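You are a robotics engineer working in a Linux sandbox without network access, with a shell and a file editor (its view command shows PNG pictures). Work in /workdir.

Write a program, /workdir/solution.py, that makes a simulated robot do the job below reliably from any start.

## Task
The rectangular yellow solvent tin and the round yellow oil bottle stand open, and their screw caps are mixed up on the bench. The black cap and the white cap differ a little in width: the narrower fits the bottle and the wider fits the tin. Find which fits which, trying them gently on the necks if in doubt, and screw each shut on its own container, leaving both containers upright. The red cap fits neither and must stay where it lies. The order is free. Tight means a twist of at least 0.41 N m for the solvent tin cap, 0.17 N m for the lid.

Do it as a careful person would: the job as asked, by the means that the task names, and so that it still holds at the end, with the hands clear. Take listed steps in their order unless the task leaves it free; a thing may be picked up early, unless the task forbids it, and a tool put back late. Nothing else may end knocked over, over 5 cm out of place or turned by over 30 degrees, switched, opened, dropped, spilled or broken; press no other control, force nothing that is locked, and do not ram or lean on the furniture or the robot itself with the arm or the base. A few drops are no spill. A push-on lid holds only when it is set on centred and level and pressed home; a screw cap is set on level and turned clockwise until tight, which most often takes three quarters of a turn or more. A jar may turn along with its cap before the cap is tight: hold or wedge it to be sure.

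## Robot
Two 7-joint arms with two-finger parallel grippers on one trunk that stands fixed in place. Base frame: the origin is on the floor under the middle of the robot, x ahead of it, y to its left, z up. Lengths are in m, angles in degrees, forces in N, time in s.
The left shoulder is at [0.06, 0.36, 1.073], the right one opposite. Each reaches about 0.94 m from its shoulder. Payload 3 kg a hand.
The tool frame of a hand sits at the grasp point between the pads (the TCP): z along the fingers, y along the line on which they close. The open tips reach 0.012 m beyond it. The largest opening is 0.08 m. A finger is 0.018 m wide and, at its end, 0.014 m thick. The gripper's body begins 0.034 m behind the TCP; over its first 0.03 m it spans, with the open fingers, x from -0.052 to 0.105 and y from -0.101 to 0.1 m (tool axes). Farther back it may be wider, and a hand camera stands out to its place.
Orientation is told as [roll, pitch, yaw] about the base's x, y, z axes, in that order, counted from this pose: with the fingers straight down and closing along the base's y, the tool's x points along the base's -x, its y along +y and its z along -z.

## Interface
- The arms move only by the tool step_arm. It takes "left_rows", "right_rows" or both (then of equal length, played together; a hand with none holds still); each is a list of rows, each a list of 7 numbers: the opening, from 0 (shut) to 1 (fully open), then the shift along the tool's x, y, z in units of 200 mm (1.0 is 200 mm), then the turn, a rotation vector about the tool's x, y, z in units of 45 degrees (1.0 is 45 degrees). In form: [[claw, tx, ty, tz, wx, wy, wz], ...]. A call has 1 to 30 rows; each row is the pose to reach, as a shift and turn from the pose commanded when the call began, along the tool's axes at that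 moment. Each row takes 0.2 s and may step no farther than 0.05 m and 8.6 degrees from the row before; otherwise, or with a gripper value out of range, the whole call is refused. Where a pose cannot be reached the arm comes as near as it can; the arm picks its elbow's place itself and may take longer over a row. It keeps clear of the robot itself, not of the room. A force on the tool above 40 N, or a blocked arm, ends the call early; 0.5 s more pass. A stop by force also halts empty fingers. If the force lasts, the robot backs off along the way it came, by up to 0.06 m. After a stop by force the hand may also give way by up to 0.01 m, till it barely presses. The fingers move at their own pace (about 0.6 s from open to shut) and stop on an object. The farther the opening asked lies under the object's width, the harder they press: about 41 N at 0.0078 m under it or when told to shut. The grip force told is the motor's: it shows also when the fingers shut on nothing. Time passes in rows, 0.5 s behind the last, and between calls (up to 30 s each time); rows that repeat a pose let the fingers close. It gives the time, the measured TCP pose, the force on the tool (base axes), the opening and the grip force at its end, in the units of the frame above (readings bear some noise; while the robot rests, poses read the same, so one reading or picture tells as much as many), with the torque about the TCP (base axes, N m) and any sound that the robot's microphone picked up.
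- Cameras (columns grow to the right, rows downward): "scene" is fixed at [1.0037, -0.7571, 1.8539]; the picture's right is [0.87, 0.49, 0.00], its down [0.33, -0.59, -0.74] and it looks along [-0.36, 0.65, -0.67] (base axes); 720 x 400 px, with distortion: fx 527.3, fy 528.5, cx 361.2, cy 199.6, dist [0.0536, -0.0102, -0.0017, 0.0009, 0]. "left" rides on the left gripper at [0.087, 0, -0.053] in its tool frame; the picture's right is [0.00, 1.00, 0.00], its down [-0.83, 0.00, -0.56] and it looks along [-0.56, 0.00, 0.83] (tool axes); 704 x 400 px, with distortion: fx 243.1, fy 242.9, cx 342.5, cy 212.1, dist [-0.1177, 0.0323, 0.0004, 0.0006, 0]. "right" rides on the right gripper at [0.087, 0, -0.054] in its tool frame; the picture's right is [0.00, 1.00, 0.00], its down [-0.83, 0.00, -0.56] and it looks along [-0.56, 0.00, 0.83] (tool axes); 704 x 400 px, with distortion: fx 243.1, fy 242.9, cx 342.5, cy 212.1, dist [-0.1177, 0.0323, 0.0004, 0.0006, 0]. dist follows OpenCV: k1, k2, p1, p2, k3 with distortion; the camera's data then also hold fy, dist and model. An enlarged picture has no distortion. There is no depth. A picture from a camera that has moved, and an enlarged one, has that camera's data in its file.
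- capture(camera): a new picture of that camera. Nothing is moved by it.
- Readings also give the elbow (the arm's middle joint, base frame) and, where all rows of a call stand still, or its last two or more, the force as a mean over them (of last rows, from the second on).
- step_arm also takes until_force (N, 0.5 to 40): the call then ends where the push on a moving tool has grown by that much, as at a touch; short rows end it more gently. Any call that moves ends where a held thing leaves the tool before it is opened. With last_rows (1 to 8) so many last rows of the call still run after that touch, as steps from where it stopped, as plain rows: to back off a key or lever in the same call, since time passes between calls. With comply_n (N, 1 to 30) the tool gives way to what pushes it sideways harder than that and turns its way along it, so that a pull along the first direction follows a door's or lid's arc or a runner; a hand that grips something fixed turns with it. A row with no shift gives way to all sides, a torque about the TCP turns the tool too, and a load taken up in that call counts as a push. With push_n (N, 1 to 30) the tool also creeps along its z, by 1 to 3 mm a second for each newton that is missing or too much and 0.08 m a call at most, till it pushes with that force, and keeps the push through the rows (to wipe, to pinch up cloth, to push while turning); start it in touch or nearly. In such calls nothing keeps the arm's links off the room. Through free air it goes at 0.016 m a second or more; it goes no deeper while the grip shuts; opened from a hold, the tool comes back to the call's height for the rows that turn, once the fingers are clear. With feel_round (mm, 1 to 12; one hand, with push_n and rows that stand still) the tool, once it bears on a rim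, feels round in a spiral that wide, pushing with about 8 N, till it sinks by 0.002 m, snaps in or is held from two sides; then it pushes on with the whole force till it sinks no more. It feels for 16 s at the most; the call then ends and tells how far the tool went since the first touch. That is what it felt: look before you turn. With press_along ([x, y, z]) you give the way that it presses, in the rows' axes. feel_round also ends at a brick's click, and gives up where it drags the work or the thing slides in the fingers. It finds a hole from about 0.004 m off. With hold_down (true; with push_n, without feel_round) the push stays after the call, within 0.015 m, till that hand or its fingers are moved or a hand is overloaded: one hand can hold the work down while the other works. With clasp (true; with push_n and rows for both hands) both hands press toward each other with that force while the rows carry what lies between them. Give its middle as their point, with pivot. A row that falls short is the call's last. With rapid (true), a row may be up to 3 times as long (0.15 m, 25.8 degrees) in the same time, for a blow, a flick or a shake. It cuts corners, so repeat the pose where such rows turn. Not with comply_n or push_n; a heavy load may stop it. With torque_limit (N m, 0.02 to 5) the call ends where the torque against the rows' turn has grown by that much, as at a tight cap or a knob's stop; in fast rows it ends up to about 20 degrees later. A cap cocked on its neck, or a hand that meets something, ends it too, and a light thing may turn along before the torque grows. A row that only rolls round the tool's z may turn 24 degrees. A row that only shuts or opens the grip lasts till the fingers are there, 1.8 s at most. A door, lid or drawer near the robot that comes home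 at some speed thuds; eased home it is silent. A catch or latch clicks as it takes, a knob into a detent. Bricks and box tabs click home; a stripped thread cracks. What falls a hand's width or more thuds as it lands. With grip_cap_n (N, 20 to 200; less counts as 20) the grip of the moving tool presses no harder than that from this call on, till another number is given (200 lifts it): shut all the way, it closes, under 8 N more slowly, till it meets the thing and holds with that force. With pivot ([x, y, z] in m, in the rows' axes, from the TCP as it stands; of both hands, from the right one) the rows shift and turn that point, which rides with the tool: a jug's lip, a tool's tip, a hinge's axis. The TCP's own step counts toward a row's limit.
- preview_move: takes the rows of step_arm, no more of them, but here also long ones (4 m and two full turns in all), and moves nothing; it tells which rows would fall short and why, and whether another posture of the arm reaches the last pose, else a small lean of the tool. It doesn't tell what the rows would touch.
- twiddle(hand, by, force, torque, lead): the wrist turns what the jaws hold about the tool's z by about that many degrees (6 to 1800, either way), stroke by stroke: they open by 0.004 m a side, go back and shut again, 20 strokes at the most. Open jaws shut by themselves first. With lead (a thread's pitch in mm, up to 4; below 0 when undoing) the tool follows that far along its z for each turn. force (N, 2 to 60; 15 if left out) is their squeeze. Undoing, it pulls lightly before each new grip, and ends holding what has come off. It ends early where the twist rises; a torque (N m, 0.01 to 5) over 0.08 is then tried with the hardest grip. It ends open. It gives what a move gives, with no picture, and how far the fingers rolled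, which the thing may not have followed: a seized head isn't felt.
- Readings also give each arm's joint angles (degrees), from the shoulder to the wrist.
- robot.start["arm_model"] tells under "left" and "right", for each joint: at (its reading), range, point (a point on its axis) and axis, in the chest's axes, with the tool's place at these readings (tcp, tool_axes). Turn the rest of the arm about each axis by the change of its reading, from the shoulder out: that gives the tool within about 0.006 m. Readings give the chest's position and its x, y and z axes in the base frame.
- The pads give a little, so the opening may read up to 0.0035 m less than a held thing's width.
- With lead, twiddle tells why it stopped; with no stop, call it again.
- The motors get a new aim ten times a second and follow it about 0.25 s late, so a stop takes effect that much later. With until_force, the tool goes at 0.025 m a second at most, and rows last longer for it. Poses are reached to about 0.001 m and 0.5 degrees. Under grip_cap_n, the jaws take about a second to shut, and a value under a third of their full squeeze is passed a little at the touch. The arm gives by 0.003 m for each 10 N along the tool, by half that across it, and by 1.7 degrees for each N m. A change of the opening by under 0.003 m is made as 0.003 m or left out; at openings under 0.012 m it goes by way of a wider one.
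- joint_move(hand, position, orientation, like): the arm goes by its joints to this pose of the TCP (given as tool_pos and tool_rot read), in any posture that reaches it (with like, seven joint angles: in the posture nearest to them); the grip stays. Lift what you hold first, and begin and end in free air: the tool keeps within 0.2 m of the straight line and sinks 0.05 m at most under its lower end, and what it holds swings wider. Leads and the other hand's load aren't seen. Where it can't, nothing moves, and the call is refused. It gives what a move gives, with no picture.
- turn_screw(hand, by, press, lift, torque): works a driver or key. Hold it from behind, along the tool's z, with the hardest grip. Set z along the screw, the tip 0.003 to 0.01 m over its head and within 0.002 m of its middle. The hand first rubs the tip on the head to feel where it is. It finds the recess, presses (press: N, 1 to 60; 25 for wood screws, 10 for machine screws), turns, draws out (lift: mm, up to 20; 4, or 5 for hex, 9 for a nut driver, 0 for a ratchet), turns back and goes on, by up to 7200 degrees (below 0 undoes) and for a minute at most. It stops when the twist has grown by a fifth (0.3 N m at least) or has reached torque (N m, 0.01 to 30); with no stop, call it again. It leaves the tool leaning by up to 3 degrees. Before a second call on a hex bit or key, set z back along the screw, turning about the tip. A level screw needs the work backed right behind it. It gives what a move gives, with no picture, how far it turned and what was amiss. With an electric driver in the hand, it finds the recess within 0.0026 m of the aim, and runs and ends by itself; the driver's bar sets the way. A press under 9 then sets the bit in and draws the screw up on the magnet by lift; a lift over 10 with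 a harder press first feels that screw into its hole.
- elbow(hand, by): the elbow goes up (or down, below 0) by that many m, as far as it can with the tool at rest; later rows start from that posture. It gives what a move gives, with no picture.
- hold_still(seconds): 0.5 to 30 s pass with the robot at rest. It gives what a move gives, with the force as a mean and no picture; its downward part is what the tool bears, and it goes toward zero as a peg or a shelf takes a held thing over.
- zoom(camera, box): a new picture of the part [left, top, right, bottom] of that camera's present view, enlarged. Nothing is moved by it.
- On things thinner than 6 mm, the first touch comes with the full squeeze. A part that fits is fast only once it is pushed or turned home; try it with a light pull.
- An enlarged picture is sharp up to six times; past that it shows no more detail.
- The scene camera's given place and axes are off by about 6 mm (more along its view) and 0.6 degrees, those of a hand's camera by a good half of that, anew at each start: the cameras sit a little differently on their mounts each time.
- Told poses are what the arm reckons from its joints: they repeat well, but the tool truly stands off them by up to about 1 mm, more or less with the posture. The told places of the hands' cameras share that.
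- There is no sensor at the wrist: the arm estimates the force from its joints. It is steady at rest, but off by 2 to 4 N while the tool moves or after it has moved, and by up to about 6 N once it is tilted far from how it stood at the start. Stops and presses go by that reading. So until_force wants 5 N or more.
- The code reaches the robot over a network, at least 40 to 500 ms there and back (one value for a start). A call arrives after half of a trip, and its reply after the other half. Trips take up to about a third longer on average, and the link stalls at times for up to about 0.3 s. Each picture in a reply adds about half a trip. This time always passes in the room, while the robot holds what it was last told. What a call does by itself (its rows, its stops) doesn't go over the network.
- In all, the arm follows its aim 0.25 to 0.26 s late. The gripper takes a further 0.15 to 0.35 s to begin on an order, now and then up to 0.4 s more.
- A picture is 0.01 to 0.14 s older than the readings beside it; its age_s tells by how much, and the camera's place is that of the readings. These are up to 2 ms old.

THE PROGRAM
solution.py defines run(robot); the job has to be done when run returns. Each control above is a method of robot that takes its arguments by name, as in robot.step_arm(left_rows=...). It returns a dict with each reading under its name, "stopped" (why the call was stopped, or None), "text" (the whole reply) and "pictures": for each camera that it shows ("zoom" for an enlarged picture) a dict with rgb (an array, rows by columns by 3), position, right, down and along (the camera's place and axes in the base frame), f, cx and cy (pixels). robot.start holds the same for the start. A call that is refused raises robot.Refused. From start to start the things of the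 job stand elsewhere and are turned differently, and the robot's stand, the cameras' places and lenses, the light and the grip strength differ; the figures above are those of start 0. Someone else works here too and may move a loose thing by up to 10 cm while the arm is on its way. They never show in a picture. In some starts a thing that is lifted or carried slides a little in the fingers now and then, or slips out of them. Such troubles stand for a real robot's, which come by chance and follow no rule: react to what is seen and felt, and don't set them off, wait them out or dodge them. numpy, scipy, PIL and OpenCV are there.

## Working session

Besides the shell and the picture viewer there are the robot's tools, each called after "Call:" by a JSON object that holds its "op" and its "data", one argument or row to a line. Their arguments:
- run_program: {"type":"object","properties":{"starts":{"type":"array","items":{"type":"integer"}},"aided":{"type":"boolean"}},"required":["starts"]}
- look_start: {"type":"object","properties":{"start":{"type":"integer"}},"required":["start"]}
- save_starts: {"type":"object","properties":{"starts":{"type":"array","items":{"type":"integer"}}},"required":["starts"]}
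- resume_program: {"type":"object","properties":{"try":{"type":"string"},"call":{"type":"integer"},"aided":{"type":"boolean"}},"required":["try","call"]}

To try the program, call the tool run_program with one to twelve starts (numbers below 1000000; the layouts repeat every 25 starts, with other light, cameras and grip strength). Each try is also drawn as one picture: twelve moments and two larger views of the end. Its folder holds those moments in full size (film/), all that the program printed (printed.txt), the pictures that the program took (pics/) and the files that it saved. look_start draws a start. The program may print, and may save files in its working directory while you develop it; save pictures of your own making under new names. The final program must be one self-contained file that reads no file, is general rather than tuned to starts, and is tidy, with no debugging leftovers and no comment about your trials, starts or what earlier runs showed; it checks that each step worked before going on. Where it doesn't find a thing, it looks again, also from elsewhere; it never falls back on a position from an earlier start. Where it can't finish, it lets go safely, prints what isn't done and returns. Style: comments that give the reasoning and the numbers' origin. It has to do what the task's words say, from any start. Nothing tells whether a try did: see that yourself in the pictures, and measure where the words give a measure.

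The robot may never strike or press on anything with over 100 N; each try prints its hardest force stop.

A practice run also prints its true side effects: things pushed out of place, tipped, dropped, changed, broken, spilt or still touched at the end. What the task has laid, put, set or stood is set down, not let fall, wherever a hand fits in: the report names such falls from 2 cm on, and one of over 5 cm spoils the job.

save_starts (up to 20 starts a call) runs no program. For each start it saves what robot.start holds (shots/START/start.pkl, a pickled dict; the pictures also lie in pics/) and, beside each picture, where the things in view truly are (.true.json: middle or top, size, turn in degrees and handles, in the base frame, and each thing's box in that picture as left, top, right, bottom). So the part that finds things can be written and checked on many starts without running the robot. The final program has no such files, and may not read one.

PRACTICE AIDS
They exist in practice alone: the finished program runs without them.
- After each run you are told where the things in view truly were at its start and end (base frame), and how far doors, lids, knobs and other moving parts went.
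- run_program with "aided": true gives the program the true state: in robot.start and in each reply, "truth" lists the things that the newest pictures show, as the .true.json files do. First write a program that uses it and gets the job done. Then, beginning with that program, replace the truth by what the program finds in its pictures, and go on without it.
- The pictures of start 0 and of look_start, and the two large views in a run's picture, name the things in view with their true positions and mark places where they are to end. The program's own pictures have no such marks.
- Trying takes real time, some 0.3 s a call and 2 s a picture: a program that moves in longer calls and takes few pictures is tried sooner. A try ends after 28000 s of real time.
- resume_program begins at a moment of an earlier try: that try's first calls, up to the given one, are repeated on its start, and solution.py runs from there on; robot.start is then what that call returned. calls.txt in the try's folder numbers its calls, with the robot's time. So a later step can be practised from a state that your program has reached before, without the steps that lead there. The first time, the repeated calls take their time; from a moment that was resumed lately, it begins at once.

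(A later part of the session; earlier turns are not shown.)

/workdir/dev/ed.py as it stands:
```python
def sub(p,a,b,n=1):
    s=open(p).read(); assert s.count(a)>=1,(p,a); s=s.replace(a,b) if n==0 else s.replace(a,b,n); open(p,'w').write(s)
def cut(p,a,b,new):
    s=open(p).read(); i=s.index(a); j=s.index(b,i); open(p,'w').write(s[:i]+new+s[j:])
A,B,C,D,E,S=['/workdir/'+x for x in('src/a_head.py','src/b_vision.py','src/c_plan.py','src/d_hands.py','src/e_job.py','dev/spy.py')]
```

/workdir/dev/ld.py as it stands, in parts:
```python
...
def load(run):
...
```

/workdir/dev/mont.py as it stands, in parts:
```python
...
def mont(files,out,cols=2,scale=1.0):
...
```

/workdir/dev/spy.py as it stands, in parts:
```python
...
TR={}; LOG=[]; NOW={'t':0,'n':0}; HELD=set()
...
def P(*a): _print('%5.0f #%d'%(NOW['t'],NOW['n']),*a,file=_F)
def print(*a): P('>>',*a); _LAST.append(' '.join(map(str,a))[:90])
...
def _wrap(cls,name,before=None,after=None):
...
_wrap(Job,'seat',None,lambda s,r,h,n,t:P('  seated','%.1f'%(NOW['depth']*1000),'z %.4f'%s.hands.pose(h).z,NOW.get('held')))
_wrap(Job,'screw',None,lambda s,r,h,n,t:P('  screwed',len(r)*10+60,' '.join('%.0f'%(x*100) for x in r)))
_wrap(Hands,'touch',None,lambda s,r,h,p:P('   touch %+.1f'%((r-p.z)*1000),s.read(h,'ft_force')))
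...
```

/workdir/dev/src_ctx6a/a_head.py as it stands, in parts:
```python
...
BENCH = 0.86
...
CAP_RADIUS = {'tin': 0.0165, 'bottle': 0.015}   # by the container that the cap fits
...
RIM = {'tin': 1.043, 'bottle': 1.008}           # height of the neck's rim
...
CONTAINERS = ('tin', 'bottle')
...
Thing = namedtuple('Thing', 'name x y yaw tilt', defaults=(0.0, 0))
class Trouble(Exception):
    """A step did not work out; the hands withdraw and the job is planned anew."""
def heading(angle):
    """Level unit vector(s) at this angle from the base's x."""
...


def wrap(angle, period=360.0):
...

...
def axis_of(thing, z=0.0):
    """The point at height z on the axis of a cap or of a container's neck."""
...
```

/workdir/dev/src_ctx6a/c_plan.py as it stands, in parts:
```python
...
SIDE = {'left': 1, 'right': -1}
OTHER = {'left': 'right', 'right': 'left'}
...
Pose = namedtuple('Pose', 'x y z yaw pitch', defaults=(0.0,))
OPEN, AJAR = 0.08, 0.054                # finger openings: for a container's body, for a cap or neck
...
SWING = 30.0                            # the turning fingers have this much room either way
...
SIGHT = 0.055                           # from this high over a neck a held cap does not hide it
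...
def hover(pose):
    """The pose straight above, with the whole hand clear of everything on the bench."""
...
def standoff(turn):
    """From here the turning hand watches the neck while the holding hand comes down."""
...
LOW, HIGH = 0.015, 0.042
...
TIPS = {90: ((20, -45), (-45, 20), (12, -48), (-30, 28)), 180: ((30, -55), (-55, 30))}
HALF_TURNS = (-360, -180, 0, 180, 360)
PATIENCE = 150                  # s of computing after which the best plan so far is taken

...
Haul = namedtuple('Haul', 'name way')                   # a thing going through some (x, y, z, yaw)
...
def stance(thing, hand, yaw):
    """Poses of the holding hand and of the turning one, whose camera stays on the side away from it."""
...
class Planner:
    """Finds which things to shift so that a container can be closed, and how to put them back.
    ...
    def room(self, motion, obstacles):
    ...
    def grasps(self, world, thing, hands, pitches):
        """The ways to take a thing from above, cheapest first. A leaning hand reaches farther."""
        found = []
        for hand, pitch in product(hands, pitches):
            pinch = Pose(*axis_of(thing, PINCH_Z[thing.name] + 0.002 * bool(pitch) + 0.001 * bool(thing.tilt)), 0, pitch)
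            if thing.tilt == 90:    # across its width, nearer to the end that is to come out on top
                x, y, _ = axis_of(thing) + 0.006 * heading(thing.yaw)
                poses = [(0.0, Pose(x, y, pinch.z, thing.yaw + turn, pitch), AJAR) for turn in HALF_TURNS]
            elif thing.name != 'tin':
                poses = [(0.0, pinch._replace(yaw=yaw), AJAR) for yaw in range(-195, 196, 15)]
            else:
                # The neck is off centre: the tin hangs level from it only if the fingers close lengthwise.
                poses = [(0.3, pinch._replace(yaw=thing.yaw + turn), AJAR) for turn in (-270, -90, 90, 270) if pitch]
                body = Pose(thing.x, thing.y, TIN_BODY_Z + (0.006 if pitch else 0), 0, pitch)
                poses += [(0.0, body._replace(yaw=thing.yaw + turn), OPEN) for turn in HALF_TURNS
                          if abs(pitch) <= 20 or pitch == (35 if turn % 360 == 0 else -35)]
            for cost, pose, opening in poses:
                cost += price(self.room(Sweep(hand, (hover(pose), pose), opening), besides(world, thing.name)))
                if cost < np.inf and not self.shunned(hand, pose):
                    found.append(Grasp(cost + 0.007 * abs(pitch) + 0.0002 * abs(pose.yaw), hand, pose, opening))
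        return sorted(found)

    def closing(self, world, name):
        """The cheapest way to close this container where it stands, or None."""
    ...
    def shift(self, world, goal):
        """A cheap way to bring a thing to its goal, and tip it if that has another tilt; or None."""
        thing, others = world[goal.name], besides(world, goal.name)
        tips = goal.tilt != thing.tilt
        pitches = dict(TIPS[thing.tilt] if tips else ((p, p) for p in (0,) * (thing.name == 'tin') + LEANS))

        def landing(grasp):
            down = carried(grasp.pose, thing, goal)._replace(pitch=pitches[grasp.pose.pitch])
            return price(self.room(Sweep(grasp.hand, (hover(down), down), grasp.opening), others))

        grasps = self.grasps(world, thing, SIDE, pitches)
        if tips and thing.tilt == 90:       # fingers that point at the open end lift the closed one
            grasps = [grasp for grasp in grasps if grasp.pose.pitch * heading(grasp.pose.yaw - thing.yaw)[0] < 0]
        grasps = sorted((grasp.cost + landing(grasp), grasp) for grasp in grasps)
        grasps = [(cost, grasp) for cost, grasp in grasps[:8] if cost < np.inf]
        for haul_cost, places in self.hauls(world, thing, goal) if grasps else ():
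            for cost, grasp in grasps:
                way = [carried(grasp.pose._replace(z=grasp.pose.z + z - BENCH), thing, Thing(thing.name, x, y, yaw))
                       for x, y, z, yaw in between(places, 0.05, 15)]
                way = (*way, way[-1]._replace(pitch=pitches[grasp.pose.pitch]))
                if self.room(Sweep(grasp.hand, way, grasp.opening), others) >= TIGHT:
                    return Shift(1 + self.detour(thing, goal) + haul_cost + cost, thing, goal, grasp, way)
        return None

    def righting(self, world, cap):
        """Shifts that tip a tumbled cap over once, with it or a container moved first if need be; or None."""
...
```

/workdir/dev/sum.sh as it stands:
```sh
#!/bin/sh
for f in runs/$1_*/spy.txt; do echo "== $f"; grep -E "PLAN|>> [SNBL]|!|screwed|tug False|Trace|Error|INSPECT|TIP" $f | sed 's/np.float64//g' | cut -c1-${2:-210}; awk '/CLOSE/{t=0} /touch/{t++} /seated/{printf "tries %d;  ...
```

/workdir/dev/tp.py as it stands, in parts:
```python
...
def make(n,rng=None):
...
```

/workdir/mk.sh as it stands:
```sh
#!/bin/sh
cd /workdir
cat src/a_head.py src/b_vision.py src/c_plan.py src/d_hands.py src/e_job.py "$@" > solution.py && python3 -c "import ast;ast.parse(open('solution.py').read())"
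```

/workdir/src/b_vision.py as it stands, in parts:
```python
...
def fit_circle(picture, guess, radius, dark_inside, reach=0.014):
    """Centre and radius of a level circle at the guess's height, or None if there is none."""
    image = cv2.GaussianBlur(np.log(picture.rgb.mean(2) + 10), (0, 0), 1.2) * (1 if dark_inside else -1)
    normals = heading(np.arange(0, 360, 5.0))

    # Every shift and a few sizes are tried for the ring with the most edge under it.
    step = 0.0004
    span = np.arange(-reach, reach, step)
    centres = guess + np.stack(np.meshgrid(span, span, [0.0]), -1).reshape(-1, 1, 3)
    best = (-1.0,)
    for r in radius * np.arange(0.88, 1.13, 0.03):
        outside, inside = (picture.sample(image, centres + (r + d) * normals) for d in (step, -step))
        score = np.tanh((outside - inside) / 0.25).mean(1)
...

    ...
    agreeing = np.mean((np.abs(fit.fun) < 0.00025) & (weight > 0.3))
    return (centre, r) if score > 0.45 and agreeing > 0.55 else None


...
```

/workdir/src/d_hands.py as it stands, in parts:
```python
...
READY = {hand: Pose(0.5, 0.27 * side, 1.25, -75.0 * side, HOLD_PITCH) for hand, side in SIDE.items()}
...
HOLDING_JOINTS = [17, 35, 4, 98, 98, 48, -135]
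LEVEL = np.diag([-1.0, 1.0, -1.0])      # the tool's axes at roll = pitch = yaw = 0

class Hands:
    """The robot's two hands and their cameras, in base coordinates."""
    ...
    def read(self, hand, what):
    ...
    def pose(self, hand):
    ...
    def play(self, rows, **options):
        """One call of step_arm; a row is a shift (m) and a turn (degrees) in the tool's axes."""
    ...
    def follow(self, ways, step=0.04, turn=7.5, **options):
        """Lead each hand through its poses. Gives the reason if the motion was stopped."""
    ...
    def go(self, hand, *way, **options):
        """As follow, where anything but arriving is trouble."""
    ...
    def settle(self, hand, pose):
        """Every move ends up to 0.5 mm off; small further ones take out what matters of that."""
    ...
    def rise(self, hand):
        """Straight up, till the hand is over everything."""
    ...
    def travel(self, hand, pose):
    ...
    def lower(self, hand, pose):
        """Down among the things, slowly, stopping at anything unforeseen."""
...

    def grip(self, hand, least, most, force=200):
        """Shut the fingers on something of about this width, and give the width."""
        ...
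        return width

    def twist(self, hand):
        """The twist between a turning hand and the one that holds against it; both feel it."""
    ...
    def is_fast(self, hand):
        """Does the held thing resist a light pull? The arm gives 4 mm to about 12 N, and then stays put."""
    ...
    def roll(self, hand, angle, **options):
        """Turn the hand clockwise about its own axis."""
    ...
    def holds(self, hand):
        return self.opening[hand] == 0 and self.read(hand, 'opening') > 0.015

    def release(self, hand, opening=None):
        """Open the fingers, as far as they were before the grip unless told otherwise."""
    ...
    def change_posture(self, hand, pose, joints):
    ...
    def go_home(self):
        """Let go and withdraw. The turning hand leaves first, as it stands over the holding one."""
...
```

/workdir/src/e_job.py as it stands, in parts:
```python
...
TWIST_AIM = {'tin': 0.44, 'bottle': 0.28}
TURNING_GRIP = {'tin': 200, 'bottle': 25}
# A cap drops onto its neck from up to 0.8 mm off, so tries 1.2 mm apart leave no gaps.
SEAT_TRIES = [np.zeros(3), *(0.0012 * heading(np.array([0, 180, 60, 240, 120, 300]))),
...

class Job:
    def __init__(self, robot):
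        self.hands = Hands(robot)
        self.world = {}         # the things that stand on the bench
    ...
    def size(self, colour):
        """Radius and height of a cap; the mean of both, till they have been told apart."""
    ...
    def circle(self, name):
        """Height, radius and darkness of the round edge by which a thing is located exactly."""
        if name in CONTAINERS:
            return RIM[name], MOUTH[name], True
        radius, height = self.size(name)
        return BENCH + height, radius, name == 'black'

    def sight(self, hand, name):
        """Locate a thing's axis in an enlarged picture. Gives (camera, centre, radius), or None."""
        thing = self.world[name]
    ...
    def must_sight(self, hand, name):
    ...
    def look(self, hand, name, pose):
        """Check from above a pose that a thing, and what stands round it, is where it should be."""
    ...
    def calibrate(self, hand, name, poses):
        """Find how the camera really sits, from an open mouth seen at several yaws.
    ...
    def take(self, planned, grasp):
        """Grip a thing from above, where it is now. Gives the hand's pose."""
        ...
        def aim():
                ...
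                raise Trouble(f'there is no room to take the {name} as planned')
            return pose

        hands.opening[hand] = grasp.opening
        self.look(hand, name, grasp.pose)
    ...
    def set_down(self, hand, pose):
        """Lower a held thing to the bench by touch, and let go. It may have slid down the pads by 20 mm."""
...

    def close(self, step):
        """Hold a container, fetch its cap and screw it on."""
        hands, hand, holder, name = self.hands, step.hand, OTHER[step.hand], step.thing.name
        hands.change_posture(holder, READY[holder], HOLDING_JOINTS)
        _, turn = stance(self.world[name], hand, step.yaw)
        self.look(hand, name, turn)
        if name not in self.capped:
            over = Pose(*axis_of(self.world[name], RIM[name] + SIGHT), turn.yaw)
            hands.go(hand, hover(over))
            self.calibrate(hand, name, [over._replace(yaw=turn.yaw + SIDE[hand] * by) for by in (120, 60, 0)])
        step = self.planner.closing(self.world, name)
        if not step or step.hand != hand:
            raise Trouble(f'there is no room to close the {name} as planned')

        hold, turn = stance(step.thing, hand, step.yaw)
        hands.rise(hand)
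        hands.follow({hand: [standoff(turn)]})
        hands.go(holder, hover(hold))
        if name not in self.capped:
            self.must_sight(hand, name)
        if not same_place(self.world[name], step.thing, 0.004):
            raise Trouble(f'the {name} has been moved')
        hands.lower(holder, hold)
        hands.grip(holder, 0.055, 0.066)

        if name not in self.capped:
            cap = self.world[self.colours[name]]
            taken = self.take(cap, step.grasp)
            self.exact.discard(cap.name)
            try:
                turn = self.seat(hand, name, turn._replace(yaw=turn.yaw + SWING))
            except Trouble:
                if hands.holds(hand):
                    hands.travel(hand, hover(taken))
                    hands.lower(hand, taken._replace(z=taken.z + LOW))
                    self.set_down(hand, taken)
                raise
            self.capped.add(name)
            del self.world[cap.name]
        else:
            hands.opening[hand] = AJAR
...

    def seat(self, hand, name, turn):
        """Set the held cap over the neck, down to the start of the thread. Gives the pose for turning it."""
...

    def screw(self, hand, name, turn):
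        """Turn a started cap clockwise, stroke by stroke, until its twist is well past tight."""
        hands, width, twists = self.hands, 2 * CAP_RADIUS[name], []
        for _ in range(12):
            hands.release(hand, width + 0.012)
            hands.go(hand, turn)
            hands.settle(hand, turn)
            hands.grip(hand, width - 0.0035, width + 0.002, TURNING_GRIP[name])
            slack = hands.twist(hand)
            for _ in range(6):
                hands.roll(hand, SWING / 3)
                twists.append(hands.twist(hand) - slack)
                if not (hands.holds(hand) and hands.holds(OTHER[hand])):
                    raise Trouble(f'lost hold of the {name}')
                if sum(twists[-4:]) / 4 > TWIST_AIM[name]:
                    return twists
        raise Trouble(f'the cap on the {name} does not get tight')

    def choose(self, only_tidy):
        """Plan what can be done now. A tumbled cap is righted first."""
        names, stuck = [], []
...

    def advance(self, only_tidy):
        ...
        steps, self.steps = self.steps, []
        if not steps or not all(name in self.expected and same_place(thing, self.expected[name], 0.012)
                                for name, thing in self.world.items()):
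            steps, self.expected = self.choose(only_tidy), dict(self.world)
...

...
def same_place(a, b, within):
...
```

View /workdir/v/a.png

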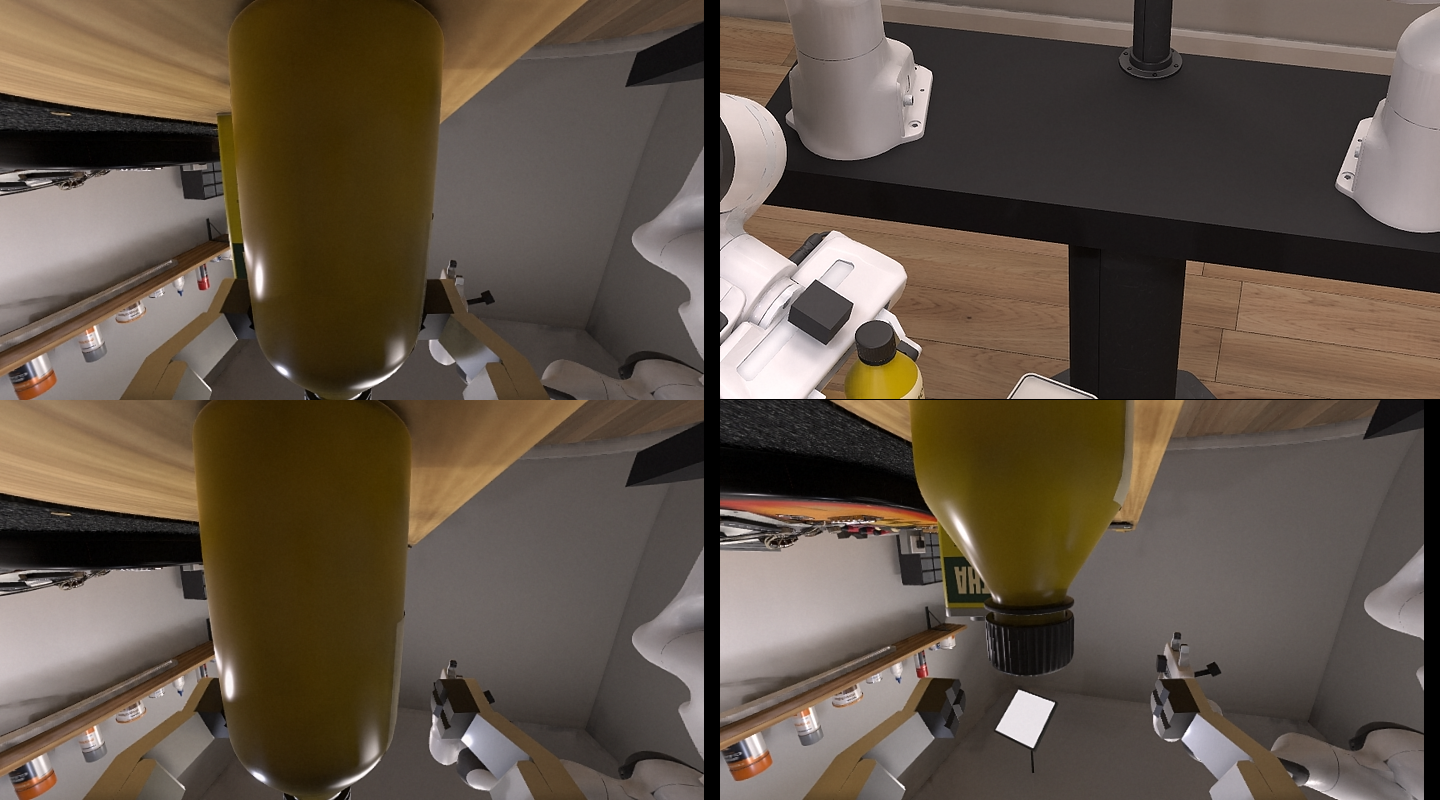

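```bash
cd /workdir && cat > /tmp/e3.py <<'EOF'
exec(open('/workdir/dev/ed.py').read())
cut(E,"    def close(self, step):","    def seat(self, hand, name, turn):",'''    def close(self, step):
        """Hold a container, fetch its cap and screw it on."""
        step = self.hold(step)
        hands, hand, name = self.hands, step.hand, step.thing.name
        turn = stance(step.thing, hand, step.yaw)[1]
        turn = turn._replace(yaw=turn.yaw + SWING)
        for tries_left in (2, 1, 0):
            try:
                self.screw(hand, name, self.start_cap(hand, name, turn, step.grasp))
                break
            except Trouble as trouble:
                self.check_neck(hand, name, turn)
                if not (tries_left and name in self.capped and hands.holds(OTHER[hand])):
                    raise
                print('Taking the cap again:', trouble)
        self.tight.add(name)
        hands.go_home()

    def hold(self, step):
        """Grip a container from the side, while the turning hand watches it. Gives the step as it is now."""
        hands, hand, holder, name = self.hands, step.hand, OTHER[step.hand], step.thing.name
        hands.change_posture(holder, READY[holder], HOLDING_JOINTS)
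        _, turn = stance(self.world[name], hand, step.yaw)
        self.look(hand, name, turn)
        if name not in self.capped:
            over = Pose(*axis_of(self.world[name], RIM[name] + SIGHT), turn.yaw)
            hands.go(hand, hover(over))
            self.calibrate(hand, name, [over._replace(yaw=turn.yaw + SIDE[hand] * by) for by in (120, 60, 0)])
        step = self.planner.closing(self.world, name)
        if not step or step.hand != hand:
            raise Trouble(f'there is no room to close the {name} as planned')

        hold, turn = stance(step.thing, hand, step.yaw)
        hands.rise(hand)
        hands.follow({hand: [standoff(turn)]})
        hands.go(holder, hover(hold))
        if name not in self.capped:
            self.must_sight(hand, name)
        if not same_place(self.world[name], step.thing, 0.004):
            raise Trouble(f'the {name} has been moved')
        hands.lower(holder, hold)
        hands.grip(holder, *BODY_WIDTH)
        return step

    def start_cap(self, hand, name, turn, grasp):
        """Take the cap, from the bench or where it sits on the neck, and start it. Gives the pose for turning it."""
        hands, colour = self.hands, self.colours[name]
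        if name in self.capped:
            taken, hands.opening[hand] = turn, AJAR
            hands.travel(hand, hover(turn))
            hands.lower(hand, turn)
            hands.grip(hand, *cap_width(CAP_RADIUS[name]))
            if hands.is_fast(hand):
                return turn
        else:
            taken = self.take(self.world[colour], grasp)
            self.exact.discard(colour)
        try:
            turn = self.seat(hand, name, turn)
        except Trouble:
            if hands.holds(hand):
                hands.travel(hand, hover(taken))
                hands.lower(hand, taken._replace(z=taken.z + LOW))
                self.set_down(hand, taken)
            raise
        self.note_capped(name)
        return turn

    def note_capped(self, name):
        self.capped.add(name)
        self.world.pop(self.colours[name], None)

    def check_neck(self, hand, name, turn):
        """After a mishap the cap may or may not be on the neck. It is not if the mouth shows."""
        self.hands.release(hand)
        self.hands.travel(hand, hover(turn))
        self.hands.lower(hand, turn._replace(z=RIM[name] + SIGHT))
        if self.sight(hand, name) or self.sight(hand, name):
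            self.capped.discard(name)
        else:
            self.note_capped(name)

''')
cut(E,"        if name in CONTAINERS:\n            hands.grip(hand, *((0.055","        return pose\n\n    def set_down",'''        if name in CONTAINERS:
            hands.grip(hand, *(BODY_WIDTH if grasp.opening == OPEN else NECK_WIDTH))
        else:
            hands.grip(hand, *cap_width(self.size(name)[0]))
''')
sub(E,'''# A cap drops onto''','''# A cap drops onto''')
sub(E,'''

class Job:''','''
BODY_WIDTH, NECK_WIDTH = (0.055, 0.066), (0.02, 0.036)      # what a grip may read; a neck with or without its cap


def cap_width(radius):
    """What a grip on this cap may read: the pads give by up to 2 mm, and the other cap differs by 3 mm."""
    return 2 * radius - 0.0028, 2 * radius + 0.001


class Job:''')
cut(E,"    def screw(self, hand, name, turn):","    def choose(",'''    def screw(self, hand, name, turn):
        """Turn a started cap clockwise, stroke by stroke, until its twist is well past tight."""
        hands, width, twists = self.hands, 2 * CAP_RADIUS[name], []
        for stroke in range(12):
            hands.release(hand, width + 0.012)
            hands.go(hand, turn)
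            hands.settle(hand, turn)
            # The thread is under a turn long, so from the sixth stroke on it is the fingers that slip.
            hands.grip(hand, width - 0.0035, width + 0.002, TURNING_GRIP[name] if stroke < 5 else FULL_GRIP)
            slack = hands.twist(hand)
            for _ in range(6):
                hands.roll(hand, SWING / 3)
                twists.append(hands.twist(hand) - slack)
                if not (hands.holds(hand) and hands.holds(OTHER[hand])):
                    raise Trouble(f'lost hold of the {name}')
                if sum(twists[-4:]) / 4 > TWIST_AIM[name]:
                    return
        raise Trouble(f'the cap on the {name} does not get tight')

''')
sub(E,"TURNING_GRIP = {'tin': 200, 'bottle': 25}","TURNING_GRIP = {'tin': FULL_GRIP, 'bottle': 25}")
sub(D,"def grip(self, hand, least, most, force=200):","def grip(self, hand, least, most, force=FULL_GRIP):")
sub(D,"LEVEL = np.diag","FULL_GRIP = 200                         # this cap on the grip force is none\nLEVEL = np.diag")
sub(E,"""        if not steps or not all(name in self.expected and same_place(thing, self.expected[name], 0.012)
                                for name, thing in self.world.items()):""","""        if not steps or self.world.keys() != self.expected.keys() \\
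                or not all(same_place(thing, self.expected[name], 0.012) for name, thing in self.world.items()):""")
# spy: log the twists itself
sub(S,"""_wrap(Job,'screw',None,lambda s,r,h,n,t:P('  screwed',len(r)*10+60,' '.join('%.0f'%(x*100) for x in r)))""",
"""TW=[]
_wrap(Hands,'grip',None,lambda s,*a:NOW.update(slack=None))
_wrap(Hands,'twist',None,lambda s,r,h:NOW.update(slack=r) if NOW['slack'] is None else TW.append(r-NOW['slack']))
_wrap(Job,'screw',lambda s,*a:TW.clear(),lambda s,r,h,n,t:P('  screwed',len(TW)*10+60,' '.join('%.0f'%(x*100) for x in TW)))
_wrap(Job,'check_neck',None,lambda s,r,h,n,t:P('!NECK',n in s.capped,[(TR[c]['centre'],TR[c]['tilt']) for c in ('white','black') if c in TR]))""")
EOF
python3 /tmp/e3.py && cat > dev/neck.py <<'EOF'

_DONE={}
_touch=Hands.touch; _roll=Hands.roll
def _t(s,hand,pose):
    tag=NOW['tag'] or ''
    if 'seat' not in tag: return _touch(s,hand,pose)
    name=tag.split(':')[-1]; k=_DONE[name]=_DONE.get(name,0)+1
    if k>1: return _touch(s,hand,pose)
    mode=(int(TR['tin']['centre'][1]*1000)+(name=='tin'))%3
    P('!DEV mode',mode,name)
    if mode==0: _touch(s,hand,pose)
    if mode==1:
        p=s.pose(hand); s.follow({hand:[p._replace(x=p.x+0.002)]})
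    s.release(hand); s.play({hand:np.zeros((5,6))}); raise Trouble('DEV slip')
Hands.touch=_t
def _r(s,hand,angle,**k):
    _roll(s,hand,angle,**k)
    tag=NOW['tag'] or ''
    if 'screw' in tag and len(TW)==8 and tag not in _DONE: _DONE[tag]=1; raise Trouble('DEV screw')
Hands.roll=_r
EOF
./mk.sh dev/spy.py dev/neck.py; wc -l /tmp/tp2_a.txt; grep FAIL /tmp/tp2_a.txt | cut -c1-400
```

```text
43 /tmp/tp2_a.txt
```

Call:
{"op": "run_program", "data": {
  "starts": [59,37,51],
  "aided": true
}}

```text
start 59: the program ran to its end; ended at 2509 s after 1149 calls; force stops 0; side effects: none; picture: runs/039_start59/film.png
truly, at the start (base frame, m): yellow solvent tin middle [0.777, -0.056, 0.951], turned -78.0 degrees; lemon oil bottle middle [0.633, -0.026, 0.934], turned -62.0 degrees; lid middle [0.7, 0.291, 0.868], turned -90.0 degrees; lid middle [0.67, 0.071, 0.871], turned -90.0 degrees; solvent tin cap middle [0.7, -0.129, 0.867], turned -90.0 degrees
truly, at the end (base frame, m): yellow solvent tin middle [0.777, -0.037, 0.951], turned -76.0 degrees; lemon oil bottle middle [0.636, -0.026, 0.934], turned -60.0 degrees; small glass jar middle [0.71, -0.4, 0.895], turned -90.0 degrees; spare pickup middle [0.735, -0.5, 0.868], turned -98.0 degrees
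19 troubles; Not done: the bottle is not screwed shut

start 37: the program ran to its end; ended at 1439 s after 897 calls; force stops 0; side effects: lemon oil was pushed out of place; picture: runs/039_start37/film.png
truly, at the start (base frame, m): yellow solvent tin middle [0.684, 0.033, 0.951], turned -4.0 degrees; lemon oil bottle middle [0.756, -0.286, 0.934], turned -72.0 degrees; lid middle [0.65, 0.149, 0.868], turned -90.0 degrees; lid middle [0.62, -0.071, 0.871], turned -90.0 degrees; solvent tin cap middle [0.65, -0.271, 0.867], turned -90.0 degrees; small glass jar middle [0.66, -0.4, 0.895], turned -90.0 degrees; brown canvas cloth middle [0.898, 0.223, 0.866], its own corners [[0.865, 0.305, 0.866], [0.85, 0.155, 0.866], [0.928, 0.143, 0.866], [0.942, 0.292, 0.866]], 100% lying open
truly, at the end (base frame, m): yellow solvent tin middle [0.684, 0.034, 0.951], turned -4.0 degrees; lemon oil bottle middle [0.619, -0.15, 0.934], turned -72.0 degrees; small glass jar middle [0.66, -0.4, 0.895], turned -90.0 degrees; lid middle [0.624, -0.15, 1.011], turned -103.0 degrees; spare pickup middle [0.686, -0.499, 0.868], turned -98.0 degrees; spare pickup middle [0.746, -0.591, 0.868], turned -78.0 degrees
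truly, parts that move: soldering station switch turns from -14 (shut) to 14 (open) degrees: -14 at the start, -14 to -14 on the way, -14 at the end; heat dial turns from 0 (shut) to 240 (open) degrees: 0 at the start, 0 to 0 on the way, 0 at the end; meter dial turns from 0 (shut) to 60 (open) degrees: 0 at the start, 0 to 0 on the way, 0 at the end
22 troubles; Not done: the bottle is not screwed shut; the bottle is not back in its place

start 51: the program ran to its end; ended at 1640 s after 942 calls; force stops 0; side effects: none; picture: runs/039_start51/film.png
truly, at the start (base frame, m): yellow solvent tin middle [0.655, 0.149, 0.951], turned -113.0 degrees; lemon oil bottle middle [0.809, -0.229, 0.934], turned 131.0 degrees; lid middle [0.7, 0.26, 0.868], turned -90.0 degrees; lid middle [0.67, 0.04, 0.871], turned -90.0 degrees
truly, at the end (base frame, m): yellow solvent tin middle [0.653, 0.145, 0.951], turned -114.0 degrees; lemon oil bottle middle [0.685, -0.147, 0.934], turned -66.0 degrees; solvent tin cap middle [0.664, 0.17, 1.042], turned 88.0 degrees; small glass jar middle [0.71, -0.4, 0.895], turned -90.0 degrees; lid middle [0.685, -0.147, 1.007], turned 0.0 degrees; spare pickup middle [0.735, -0.5, 0.868], turned -98.0 degrees
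truly, parts that move: soldering station switch turns from -14 (shut) to 14 (open) degrees: -14 at the start, -14 to -14 on the way, -14 at the end; meter dial turns from 0 (shut) to 60 (open) degrees: 0 at the start, 0 to 0 on the way, 0 at the end; top tool chest drawer slides from 0 (shut) to 375 (open) mm: 0 at the start, 0 to 0 on the way, 0 at the end
22 troubles; Not done: the bottle is not screwed shut; the bottle is not back in its place
```

```bash
cd /workdir && for n in 59 37 51; do echo == $n; grep -E "PLAN|>> |!|screwed|tug|seated|Trace|Error|INSPECT|TIP" runs/039_start$n/spy.txt | sed 's/np.float64//g' | cut -c1-170 | head -42; done
```

```text
== 59
   72 #30 >> the black cap is 29.6 mm wide and goes on the bottle, the white cap is 32.6 mm wide and goes on the tin
   89 #38 PLAN 3s 0 [l bot 75 c0.3] Rwhi>(0.71,-0.20)p20 RtinN>(0.73,-0.05,-12)p12 [r tin -90 c0.7] RtinN>(0.78,-0.06,+12)p12
  183 #78 !DEV mode 1 bottle
  186 #80 !TEXT heard: thud
  194 #85 !NECK False [([0.7, -0.129, 0.867], 0), ([0.801, 0.07, 0.875], 90)]
  194 #85 >> Starting over: DEV slip
  267 #114 INSPECT black ('-0.6,-1.5', (-96.0, 90)) 90 0.0 [0.801, 0.07, 0.875]
  267 #114 PLAN 2s 0 Rwhi>(0.66,-0.15)p20 RtinN>(0.72,-0.03,-13)p12 [r tin -90 c1.3] RtinN>(0.78,-0.06,+13)p12
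  356 #149 INSPECT black ('-0.5,-1.5', (-92.0, 90)) 90 0.0 [0.801, 0.07, 0.875]
  433 #181 INSPECT black ('-0.2,-1.8', (-92.0, 90)) 90 0.0 [0.801, 0.07, 0.875]
  457 #192 >> Starting over: there is no room to close the tin as planned
  515 #214 INSPECT black ('-0.7,-1.8', (-92.0, 90)) 90 0.0 [0.801, 0.07, 0.875]
  515 #214 PLAN 10s 0 Rbot>(0.78,-0.15)p12H Rtin>(0.66,-0.03,+31) [r tin -60 c0.3] Rtin>(0.66,-0.20,+0) Rbot>(0.64,-0.03)p-20 RtinN>(0.78,-0.06,-16)p12
  616 #250 INSPECT black ('0.0,-0.0', (-92.0, 90)) 90 0.0 [0.801, 0.07, 0.875]
  699 #282 INSPECT black ('2.5,0.9', (-92.0, 90)) 90 0.0 [0.801, 0.07, 0.875]
  725 #293 >> Starting over: there is no room to close the tin as planned
  780 #314 INSPECT black ('-0.5,-1.6', (-92.0, 90)) 90 0.0 [0.801, 0.07, 0.875]
  780 #314 PLAN 2s 0 Rwhi>(0.66,-0.20)p12 [r tin -59 c0.1] RtinN>(0.78,-0.04,-17)p12 Rbot>(0.63,-0.03)p12
  873 #350 INSPECT black ('-0.5,-1.5', (-96.0, 90)) 90 0.0 [0.801, 0.07, 0.875]
  960 #388 !DEV mode 2 tin
  968 #395 !NECK True [([0.646, -0.002, 1.047], 14), ([0.801, 0.07, 0.875], 90)]
  968 #395 >> Taking the cap again: DEV slip
  980 #400    tug False
 1355 #663 !NECK True [([0.646, 0.003, 1.046], 26), ([0.801, 0.07, 0.875], 90)]
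 1355 #663 >> Taking the cap again: the cap did not go onto the tin
 1370 #672 !NECK True [([0.649, -0.005, 1.044], 0), ([0.801, 0.07, 0.875], 90)]
 1370 #672 >> Starting over: the right hand shut to 34 mm, not on what it was meant to take
 1433 #695 INSPECT black ('-0.5,-1.5', (-96.0, 90)) 90 0.0 [0.801, 0.07, 0.875]
 1433 #695 PLAN 1s 0 Ltin>(0.66,-0.05,-1) [r tin -60 c0.1] RtinN>(0.78,-0.04,-16)p12 Rbot>(0.63,-0.03)p12
 1517 #729 INSPECT black ('2.0,0.5', (-92.0, 90)) 90 0.0 [0.801, 0.07, 0.875]
 1555 #741    tug False
 1574 #752    tug True
 1574 #752   seated 19.0 z 1.0587 (array([3.6, 1. , 9.1]), 0)
 1621 #781 !NECK True [([0.645, -0.025, 1.044], 0), ([0.801, 0.07, 0.875], 90)]
 1621 #781 >> Taking the cap again: DEV screw
 1632 #786    tug True
 1733 #844   screwed 310 -5 3 -1 -4 1 -0 -2 1 6 7 7 7 -1 -4 1 -7 7 8 3 4 9 31 55 60 66
 1794 #868 INSPECT black ('2.2,0.7', (-96.0, 90)) 90 0.0 [0.801, 0.07, 0.875]
 1873 #899 INSPECT black ('0.0,-0.5', (-92.0, 90)) 90 0.0 [0.801, 0.07, 0.875]
 1954 #932 INSPECT black ('0.0,-0.1', (-92.0, 90)) 90 0.0 [0.801, 0.07, 0.875]
 1954 #932 PLAN 0s 0 
 1954 #932 >> Starting over: cannot find or reach the black cap
== 37
   60 #30 >> the black cap is 29.6 mm wide and goes on the bottle, the white cap is 32.4 mm wide and goes on the tin
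   74 #38 PLAN 8s 0 Ltin>(0.62,0.05,-71) [r tin -75 c0.0] Ltin>(0.68,0.03,+71) Rbot>(0.62,-0.15)p12 [l bot 75 c0.0] Rbot>(0.76,-0.28)p12
  197 #101 !DEV mode 1 tin
  204 #109 !NECK True [([0.615, 0.08, 1.047], 16), ([0.65, 0.149, 0.868], 0)]
  204 #109 >> Taking the cap again: DEV slip
  214 #114    tug False
  231 #129    tug True
  231 #129   seated 15.0 z 1.0515 (array([ 1.5, -0.1,  7.5]), 1)
  267 #158 !NECK True [([0.614, 0.078, 1.043], 0), ([0.65, 0.149, 0.868], 0)]
  267 #158 >> Taking the cap again: DEV screw
  276 #163    tug True
  311 #192   screwed 190 -1 -5 -6 -3 1 -5 -1 -3 11 30 47 72 83
  503 #296 !DEV mode 1 bottle
  512 #303 !NECK False [([0.657, 0.036, 1.041], 0), ([0.624, -0.15, 1.011], 30)]
  512 #303 >> Starting over: DEV slip
  570 #334 >> Starting over: cannot make out the black cap
  614 #359 >> Starting over: cannot make out the black cap
  653 #385 PLAN 0s 0 Rbot>(0.76,-0.29)p12
  658 #389 >> Starting over: the bottle is not where it was
  705 #417 PLAN 0s 0 Rbot>(0.76,-0.29)p12
  708 #421 >> Starting over: the bottle is not where it was
  751 #448 PLAN 0s 0 Rbot>(0.76,-0.29)p-12
  754 #452 >> Starting over: the bottle is not where it was
  800 #480 PLAN 0s 0 Rbot>(0.76,-0.29)p-12
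  803 #484 >> Starting over: the bottle is not where it was
  849 #511 PLAN 0s 0 Rbot>(0.76,-0.29)p12
  853 #515 >> Starting over: the bottle is not where it was
  899 #543 PLAN 0s 0 Rbot>(0.76,-0.29)p12
  902 #547 >> Starting over: the bottle is not where it was
  949 #575 PLAN 0s 0 Rbot>(0.76,-0.29)p12
  952 #579 >> Starting over: the bottle is not where it was
  998 #607 PLAN 0s 0 Rbot>(0.76,-0.29)p12
 1002 #611 >> Starting over: the bottle is not where it was
 1048 #638 PLAN 0s 0 Rbot>(0.76,-0.29)p-12
 1052 #642 >> Starting over: the bottle is not where it was
 1097 #670 PLAN 0s 0 Rbot>(0.76,-0.29)p-12
 1100 #674 >> Starting over: the bottle is not where it was
 1142 #701 PLAN 0s 0 Rbot>(0.76,-0.29)p12
 1146 #705 >> Starting over: the bottle is not where it was
 1194 #733 PLAN 0s 0 Rbot>(0.76,-0.29)p12
 1198 #737 >> Starting over: the bottle is not where it was
 1244 #765 PLAN 0s 0 Rbot>(0.76,-0.29)p-12
== 51
   60 #30 >> the black cap is 29.6 mm wide and goes on the bottle, the white cap is 32.4 mm wide and goes on the tin
   74 #38 PLAN 4s 0 Ltin>(0.73,-0.05,+39)p12 [r tin -75 c1.0] Rbot>(0.65,-0.12)p12 [l bot 75 c0.6] Ltin>(0.65,0.15,-39)p12 Rbot>(0.81,-0.23)p12
  148 #72 >> Starting over: there is no room to close the tin as planned
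  172 #84 PLAN 7s 0 Rwhi>(0.67,-0.20)p12 [r tin -76 c0.5] Rbot>(0.65,-0.12)p12 [l bot 60 c0.6] Ltin>(0.65,0.15,-38)p20 Rbot>(0.81,-0.23)p12
  297 #143 !DEV mode 0 tin
  307 #152 !NECK True [([0.723, -0.023, 1.044], 0), ([0.7, 0.26, 0.868], 0)]
  307 #152 >> Taking the cap again: DEV slip
  317 #157    tug False
  335 #172    tug True
  335 #172   seated 14.8 z 1.0520 (array([-2.7, -0.8,  7.5]), 0)
  367 #197 !NECK True [([0.722, -0.023, 1.043], 0), ([0.7, 0.26, 0.868], 0)]
  367 #197 >> Taking the cap again: DEV screw
  376 #202    tug True
  419 #236   screwed 190 1 0 1 -2 -1 2 8 6 3 27 50 73 73
  468 #263 !STOP stopped in row 9 (right hand): the held thing left the tool; the commanded pose is now the measured one
  470 #264 >> Starting over: something has slipped out of the fingers
  499 #281 PLAN 1s 0 Rbot>(0.65,-0.12)p12 [l bot 60 c0.6] Ltin>(0.65,0.15,-38)p20 Rbot>(0.81,-0.23)p12
  627 #348 !DEV mode 2 bottle
  635 #354 !NECK False [([0.722, -0.022, 1.042], 0), ([0.65, -0.122, 1.006], 0)]
  635 #354 >> Starting over: DEV slip
  697 #385 >> Starting over: cannot make out the black cap
  741 #411 PLAN 0s 0 Rtin>(0.65,0.15,-38)p35 Rbot>(0.81,-0.23)p12
  824 #455 PLAN 0s 0 Rbot>(0.81,-0.23)p12
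  827 #459 >> Starting over: the bottle is not where it was
  875 #486 PLAN 0s 0 Rbot>(0.81,-0.23)p12
  879 #490 >> Starting over: the bottle is not where it was
  926 #517 PLAN 0s 0 Rbot>(0.81,-0.23)p12
  930 #521 >> Starting over: the bottle is not where it was
  980 #549 PLAN 0s 0 Rbot>(0.81,-0.23)p12
  984 #553 >> Starting over: the bottle is not where it was
 1032 #580 PLAN 0s 0 Rbot>(0.81,-0.23)p12
 1036 #584 >> Starting over: the bottle is not where it was
 1087 #613 PLAN 0s 0 Rbot>(0.81,-0.23)p12
 1091 #617 >> Starting over: the bottle is not where it was
 1139 #644 PLAN 0s 0 Rbot>(0.81,-0.23)p12
 1143 #648 >> Starting over: the bottle is not where it was
 1191 #676 PLAN 0s 0 Rbot>(0.81,-0.23)p12
 1194 #680 >> Starting over: the bottle is not where it was
 1240 #707 PLAN 0s 0 Rbot>(0.81,-0.23)p12
 1244 #711 >> Starting over: the bottle is not where it was
 1294 #739 PLAN 0s 0 Rbot>(0.81,-0.23)p12
 1298 #743 >> Starting over: the bottle is not where it was
```

```bash
cd /workdir && grep -B3 "NECK False" runs/039_start{37,51}/spy.txt | cut -c1-150; cat runs/03[67]_*/spy.txt | grep "sight . bottle" | grep -o "r1[0-9.]*" | sort | uniq -c | awk '{printf "%s:%s ",$2,$1}'; echo; cat runs/03[67]_*/spy.txt | grep "sight . tin" | grep -o "r1[0-9.]*" | cut -c1-5| sort | uniq -c | awk '{printf "%s:%s ",$2,$1}'; cat > /tmp/v.py <<'EOF'
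exec(open('/workdir/dev/ld.py').read())
F=[]
for r in ('037','051'):
    L=load('runs/039_start'+r[1:])
    F+=[e['file'] for e in L if 'check_neck' in (e['tag'] or '')][-3:]
mont(F,'v/a.png',3,0.66)
EOF
python3 /tmp/v.py
```

```text
runs/039_start37/spy.txt-  499 #292    sight l bottle ('0.1,0.1', 'r10.69')
runs/039_start37/spy.txt-  503 #296 !DEV mode 1 bottle
runs/039_start37/spy.txt-  512 #303    sight l bottle ('-3.2,11.3', 'r12.80')
runs/039_start37/spy.txt:  512 #303 !NECK False [([0.657, 0.036, 1.041], 0), ([0.624, -0.15, 1.011], 30)]
--
runs/039_start51/spy.txt-  621 #342    sight l bottle ('0.4,-0.4', 'r10.69')
runs/039_start51/spy.txt-  627 #348 !DEV mode 2 bottle
runs/039_start51/spy.txt-  635 #354    sight l bottle ('-0.2,11.4', 'r12.70')
runs/039_start51/spy.txt:  635 #354 !NECK False [([0.722, -0.022, 1.042], 0), ([0.65, -0.122, 1.006], 0)]
r10.18:1 r10.20:2 r10.31:1 r10.32:1 r10.34:1 r10.48:3 r10.49:1 r10.51:1 r10.52:1 r10.54:1 r10.56:1 r10.58:1 r10.59:2 r10.60:4 r10.61:5 r10.62:4 r10.63:1 r10.64:8 r10.65:9 r10.66:11 r10.67:20 r10.68:11 r10.69:27 r10.70:20 r10.71:16 r10.72:8 r10.73:10 r10.74:4 r10.75:3 r10.76:2 r10.78:1 r10.79:2 r10.80:1 r10.81:3 r10.82:1 r10.84:2 r10.86:1 r10.87:3 r10.88:2 r10.90:2 r10.91:1 r10.96:4 r10.97:1 r10.99:1 r11.06:1 r11.07:1 r11.09:1 r11.22:1 r11.23:1 r11.26:1 
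r11.0:6 r11.1:8 r11.2:4 r11.3:1 r11.4:8 r11.5:110 r11.6:50 r11.7:11 r11.8:5 r11.9:2 r12.0:4 r12.1:3 r12.2:1 r12.3:2 
```

View /workdir/v/a.png

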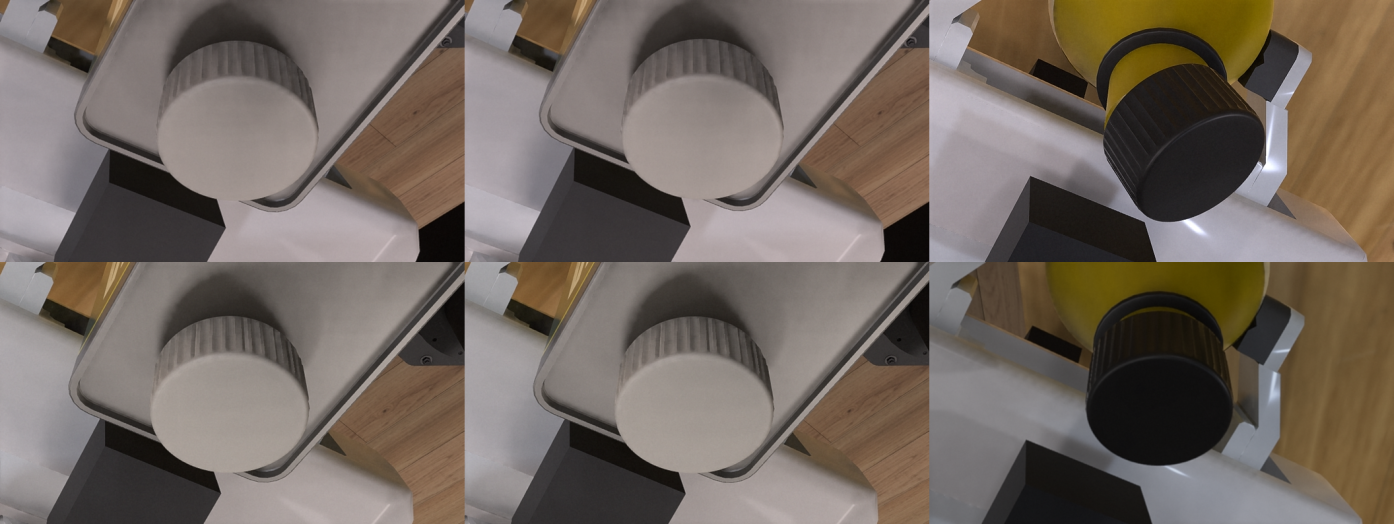

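```bash
cd /workdir && cat > dev/tp3.py <<'EOF'
import sys
exec(open('dev/tp.py').read().split("if __name__")[0])
ok=0;N=0
for n in range(int(sys.argv[1]),int(sys.argv[2])):
    rng=np.random.default_rng(n); world,bare,xe=make(n%25); homes={k:world[k] for k in CONTAINERS}
    P=Planner(bare,xe,{'tin':'white','bottle':'black'},homes,[]); k=rng.choice(['white','black']); o=world.pop(k)
    while 1:
        t=Thing(k,xe+rng.uniform(0.02,0.24),o.y+rng.uniform(-0.15,0.15),rng.uniform(-180,180),90)
        if P.room(Haul(k,((t.x,t.y,BENCH,0),)),list(world.values()))>0.002: break
    world[k]=t; t0=time.time(); r=P.righting(world,t); N+=1; ok+=bool(r)
    print(n,'%.0fs'%(time.time()-t0),'%s(%.2f,%.2f,%d) xe %.2f'%(k,t.x,t.y,t.yaw,xe),r and ' '.join(map(step,r)),flush=True)
print(ok,N)
EOF
timeout 280 python3 dev/tp3.py 0 40 > /tmp/tp3_old.txt; grep -c . /tmp/tp3_old.txt; grep None /tmp/tp3_old.txt
cat > /tmp/e4.py <<'EOF'
exec(open('/workdir/dev/ed.py').read())
sub(B,"    return (centre, r) if score > 0.45 and agreeing > 0.55 else None","    return (centre, r) if score > 0.45 and agreeing > 0.55 and abs(r / radius - 1) < 0.12 else None")
sub(C,"""            if thing.tilt == 90:    # across its width, nearer to the end that is to come out on top
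""","""            if thing.tilt == 90:    # across its width, nearer to the end that is to come out on top; or by its ends
""")
sub(C,"""thing.yaw + turn, pitch), AJAR) for turn in HALF_TURNS]
""","""thing.yaw + turn, pitch), AJAR) for turn in HALF_TURNS]
                poses += [(0.5, pinch._replace(yaw=thing.yaw + turn), AJAR) for turn in QUARTER_TURNS]
""")
sub(C,"for turn in (-270, -90, 90, 270) if pitch]","for turn in QUARTER_TURNS if pitch]")
sub(C,"HALF_TURNS = (-360, -180, 0, 180, 360)\n","HALF_TURNS, QUARTER_TURNS = (-360, -180, 0, 180, 360), (-270, -90, 90, 270)\n")
sub(C,"heading(grasp.pose.yaw - thing.yaw)[0] < 0]","heading(grasp.pose.yaw - thing.yaw)[0] < -1]")
sub(D,"self.read(hand, 'opening') > 0.015","self.read(hand, 'opening') > 0.008")
sub(E,"""        else:
            hands.grip(hand, *cap_width(self.size(name)[0]))
""","""        else:
            radius, height = self.size(name)
            by_ends = planned.tilt == 90 and abs(wrap(grasp.pose.yaw - planned.yaw, 180)) > 45
            hands.grip(hand, *cap_width(height if by_ends else 2 * radius))
""")
sub(E,"""def cap_width(radius):
    \"\"\"What a grip on this cap may read: the pads give by up to 2 mm, and the other cap differs by 3 mm.\"\"\"
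    return 2 * radius - 0.0028, 2 * radius + 0.001""","""def cap_reading(width):
    \"\"\"What a grip on a cap may read: the pads give by up to 2 mm, and the other cap differs by 3 mm.\"\"\"
    return width - 0.0028, width + 0.001""")
sub(E,"*cap_width(CAP_RADIUS[name])","*cap_reading(2 * CAP_RADIUS[name])")
sub(E,"*cap_width(height","*cap_reading(height")
sub(E,"for tries_left in (2, 1, 0):","for tries_left in (3, 2, 1, 0):")
EOF
python3 /tmp/e4.py; timeout 290 python3 dev/tp3.py 0 40 > /tmp/tp3_new.txt; echo; grep -c . /tmp/tp3_new.txt; grep None /tmp/tp3_new.txt
```

```text
41
5 1s black(0.83,0.29,-77) xe 0.63 None
7 1s black(0.85,0.37,-98) xe 0.63 None
8 1s black(0.82,0.30,103) xe 0.58 None
9 2s white(0.66,-0.10,99) xe 0.58 None
13 1s black(0.74,0.33,-85) xe 0.53 None
20 1s black(0.70,0.32,8) xe 0.58 None
21 2s white(0.69,0.02,-27) xe 0.53 None
26 1s black(0.78,0.27,48) xe 0.58 None
30 1s white(0.74,-0.26,33) xe 0.63 None
34 2s white(0.79,-0.21,54) xe 0.58 None
36 2s white(0.75,-0.30,12) xe 0.58 None
39 1s black(0.72,0.29,-69) xe 0.58 None

41
5 1s black(0.83,0.29,-77) xe 0.63 None
7 2s black(0.85,0.37,-98) xe 0.63 None
8 1s black(0.82,0.30,103) xe 0.58 None
9 2s white(0.66,-0.10,99) xe 0.58 None
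13 2s black(0.74,0.33,-85) xe 0.53 None
20 2s black(0.70,0.32,8) xe 0.58 None
21 2s white(0.69,0.02,-27) xe 0.53 None
26 1s black(0.78,0.27,48) xe 0.58 None
34 2s white(0.79,-0.21,54) xe 0.58 None
36 2s white(0.75,-0.30,12) xe 0.58 None
39 1s black(0.72,0.29,-69) xe 0.58 None
```

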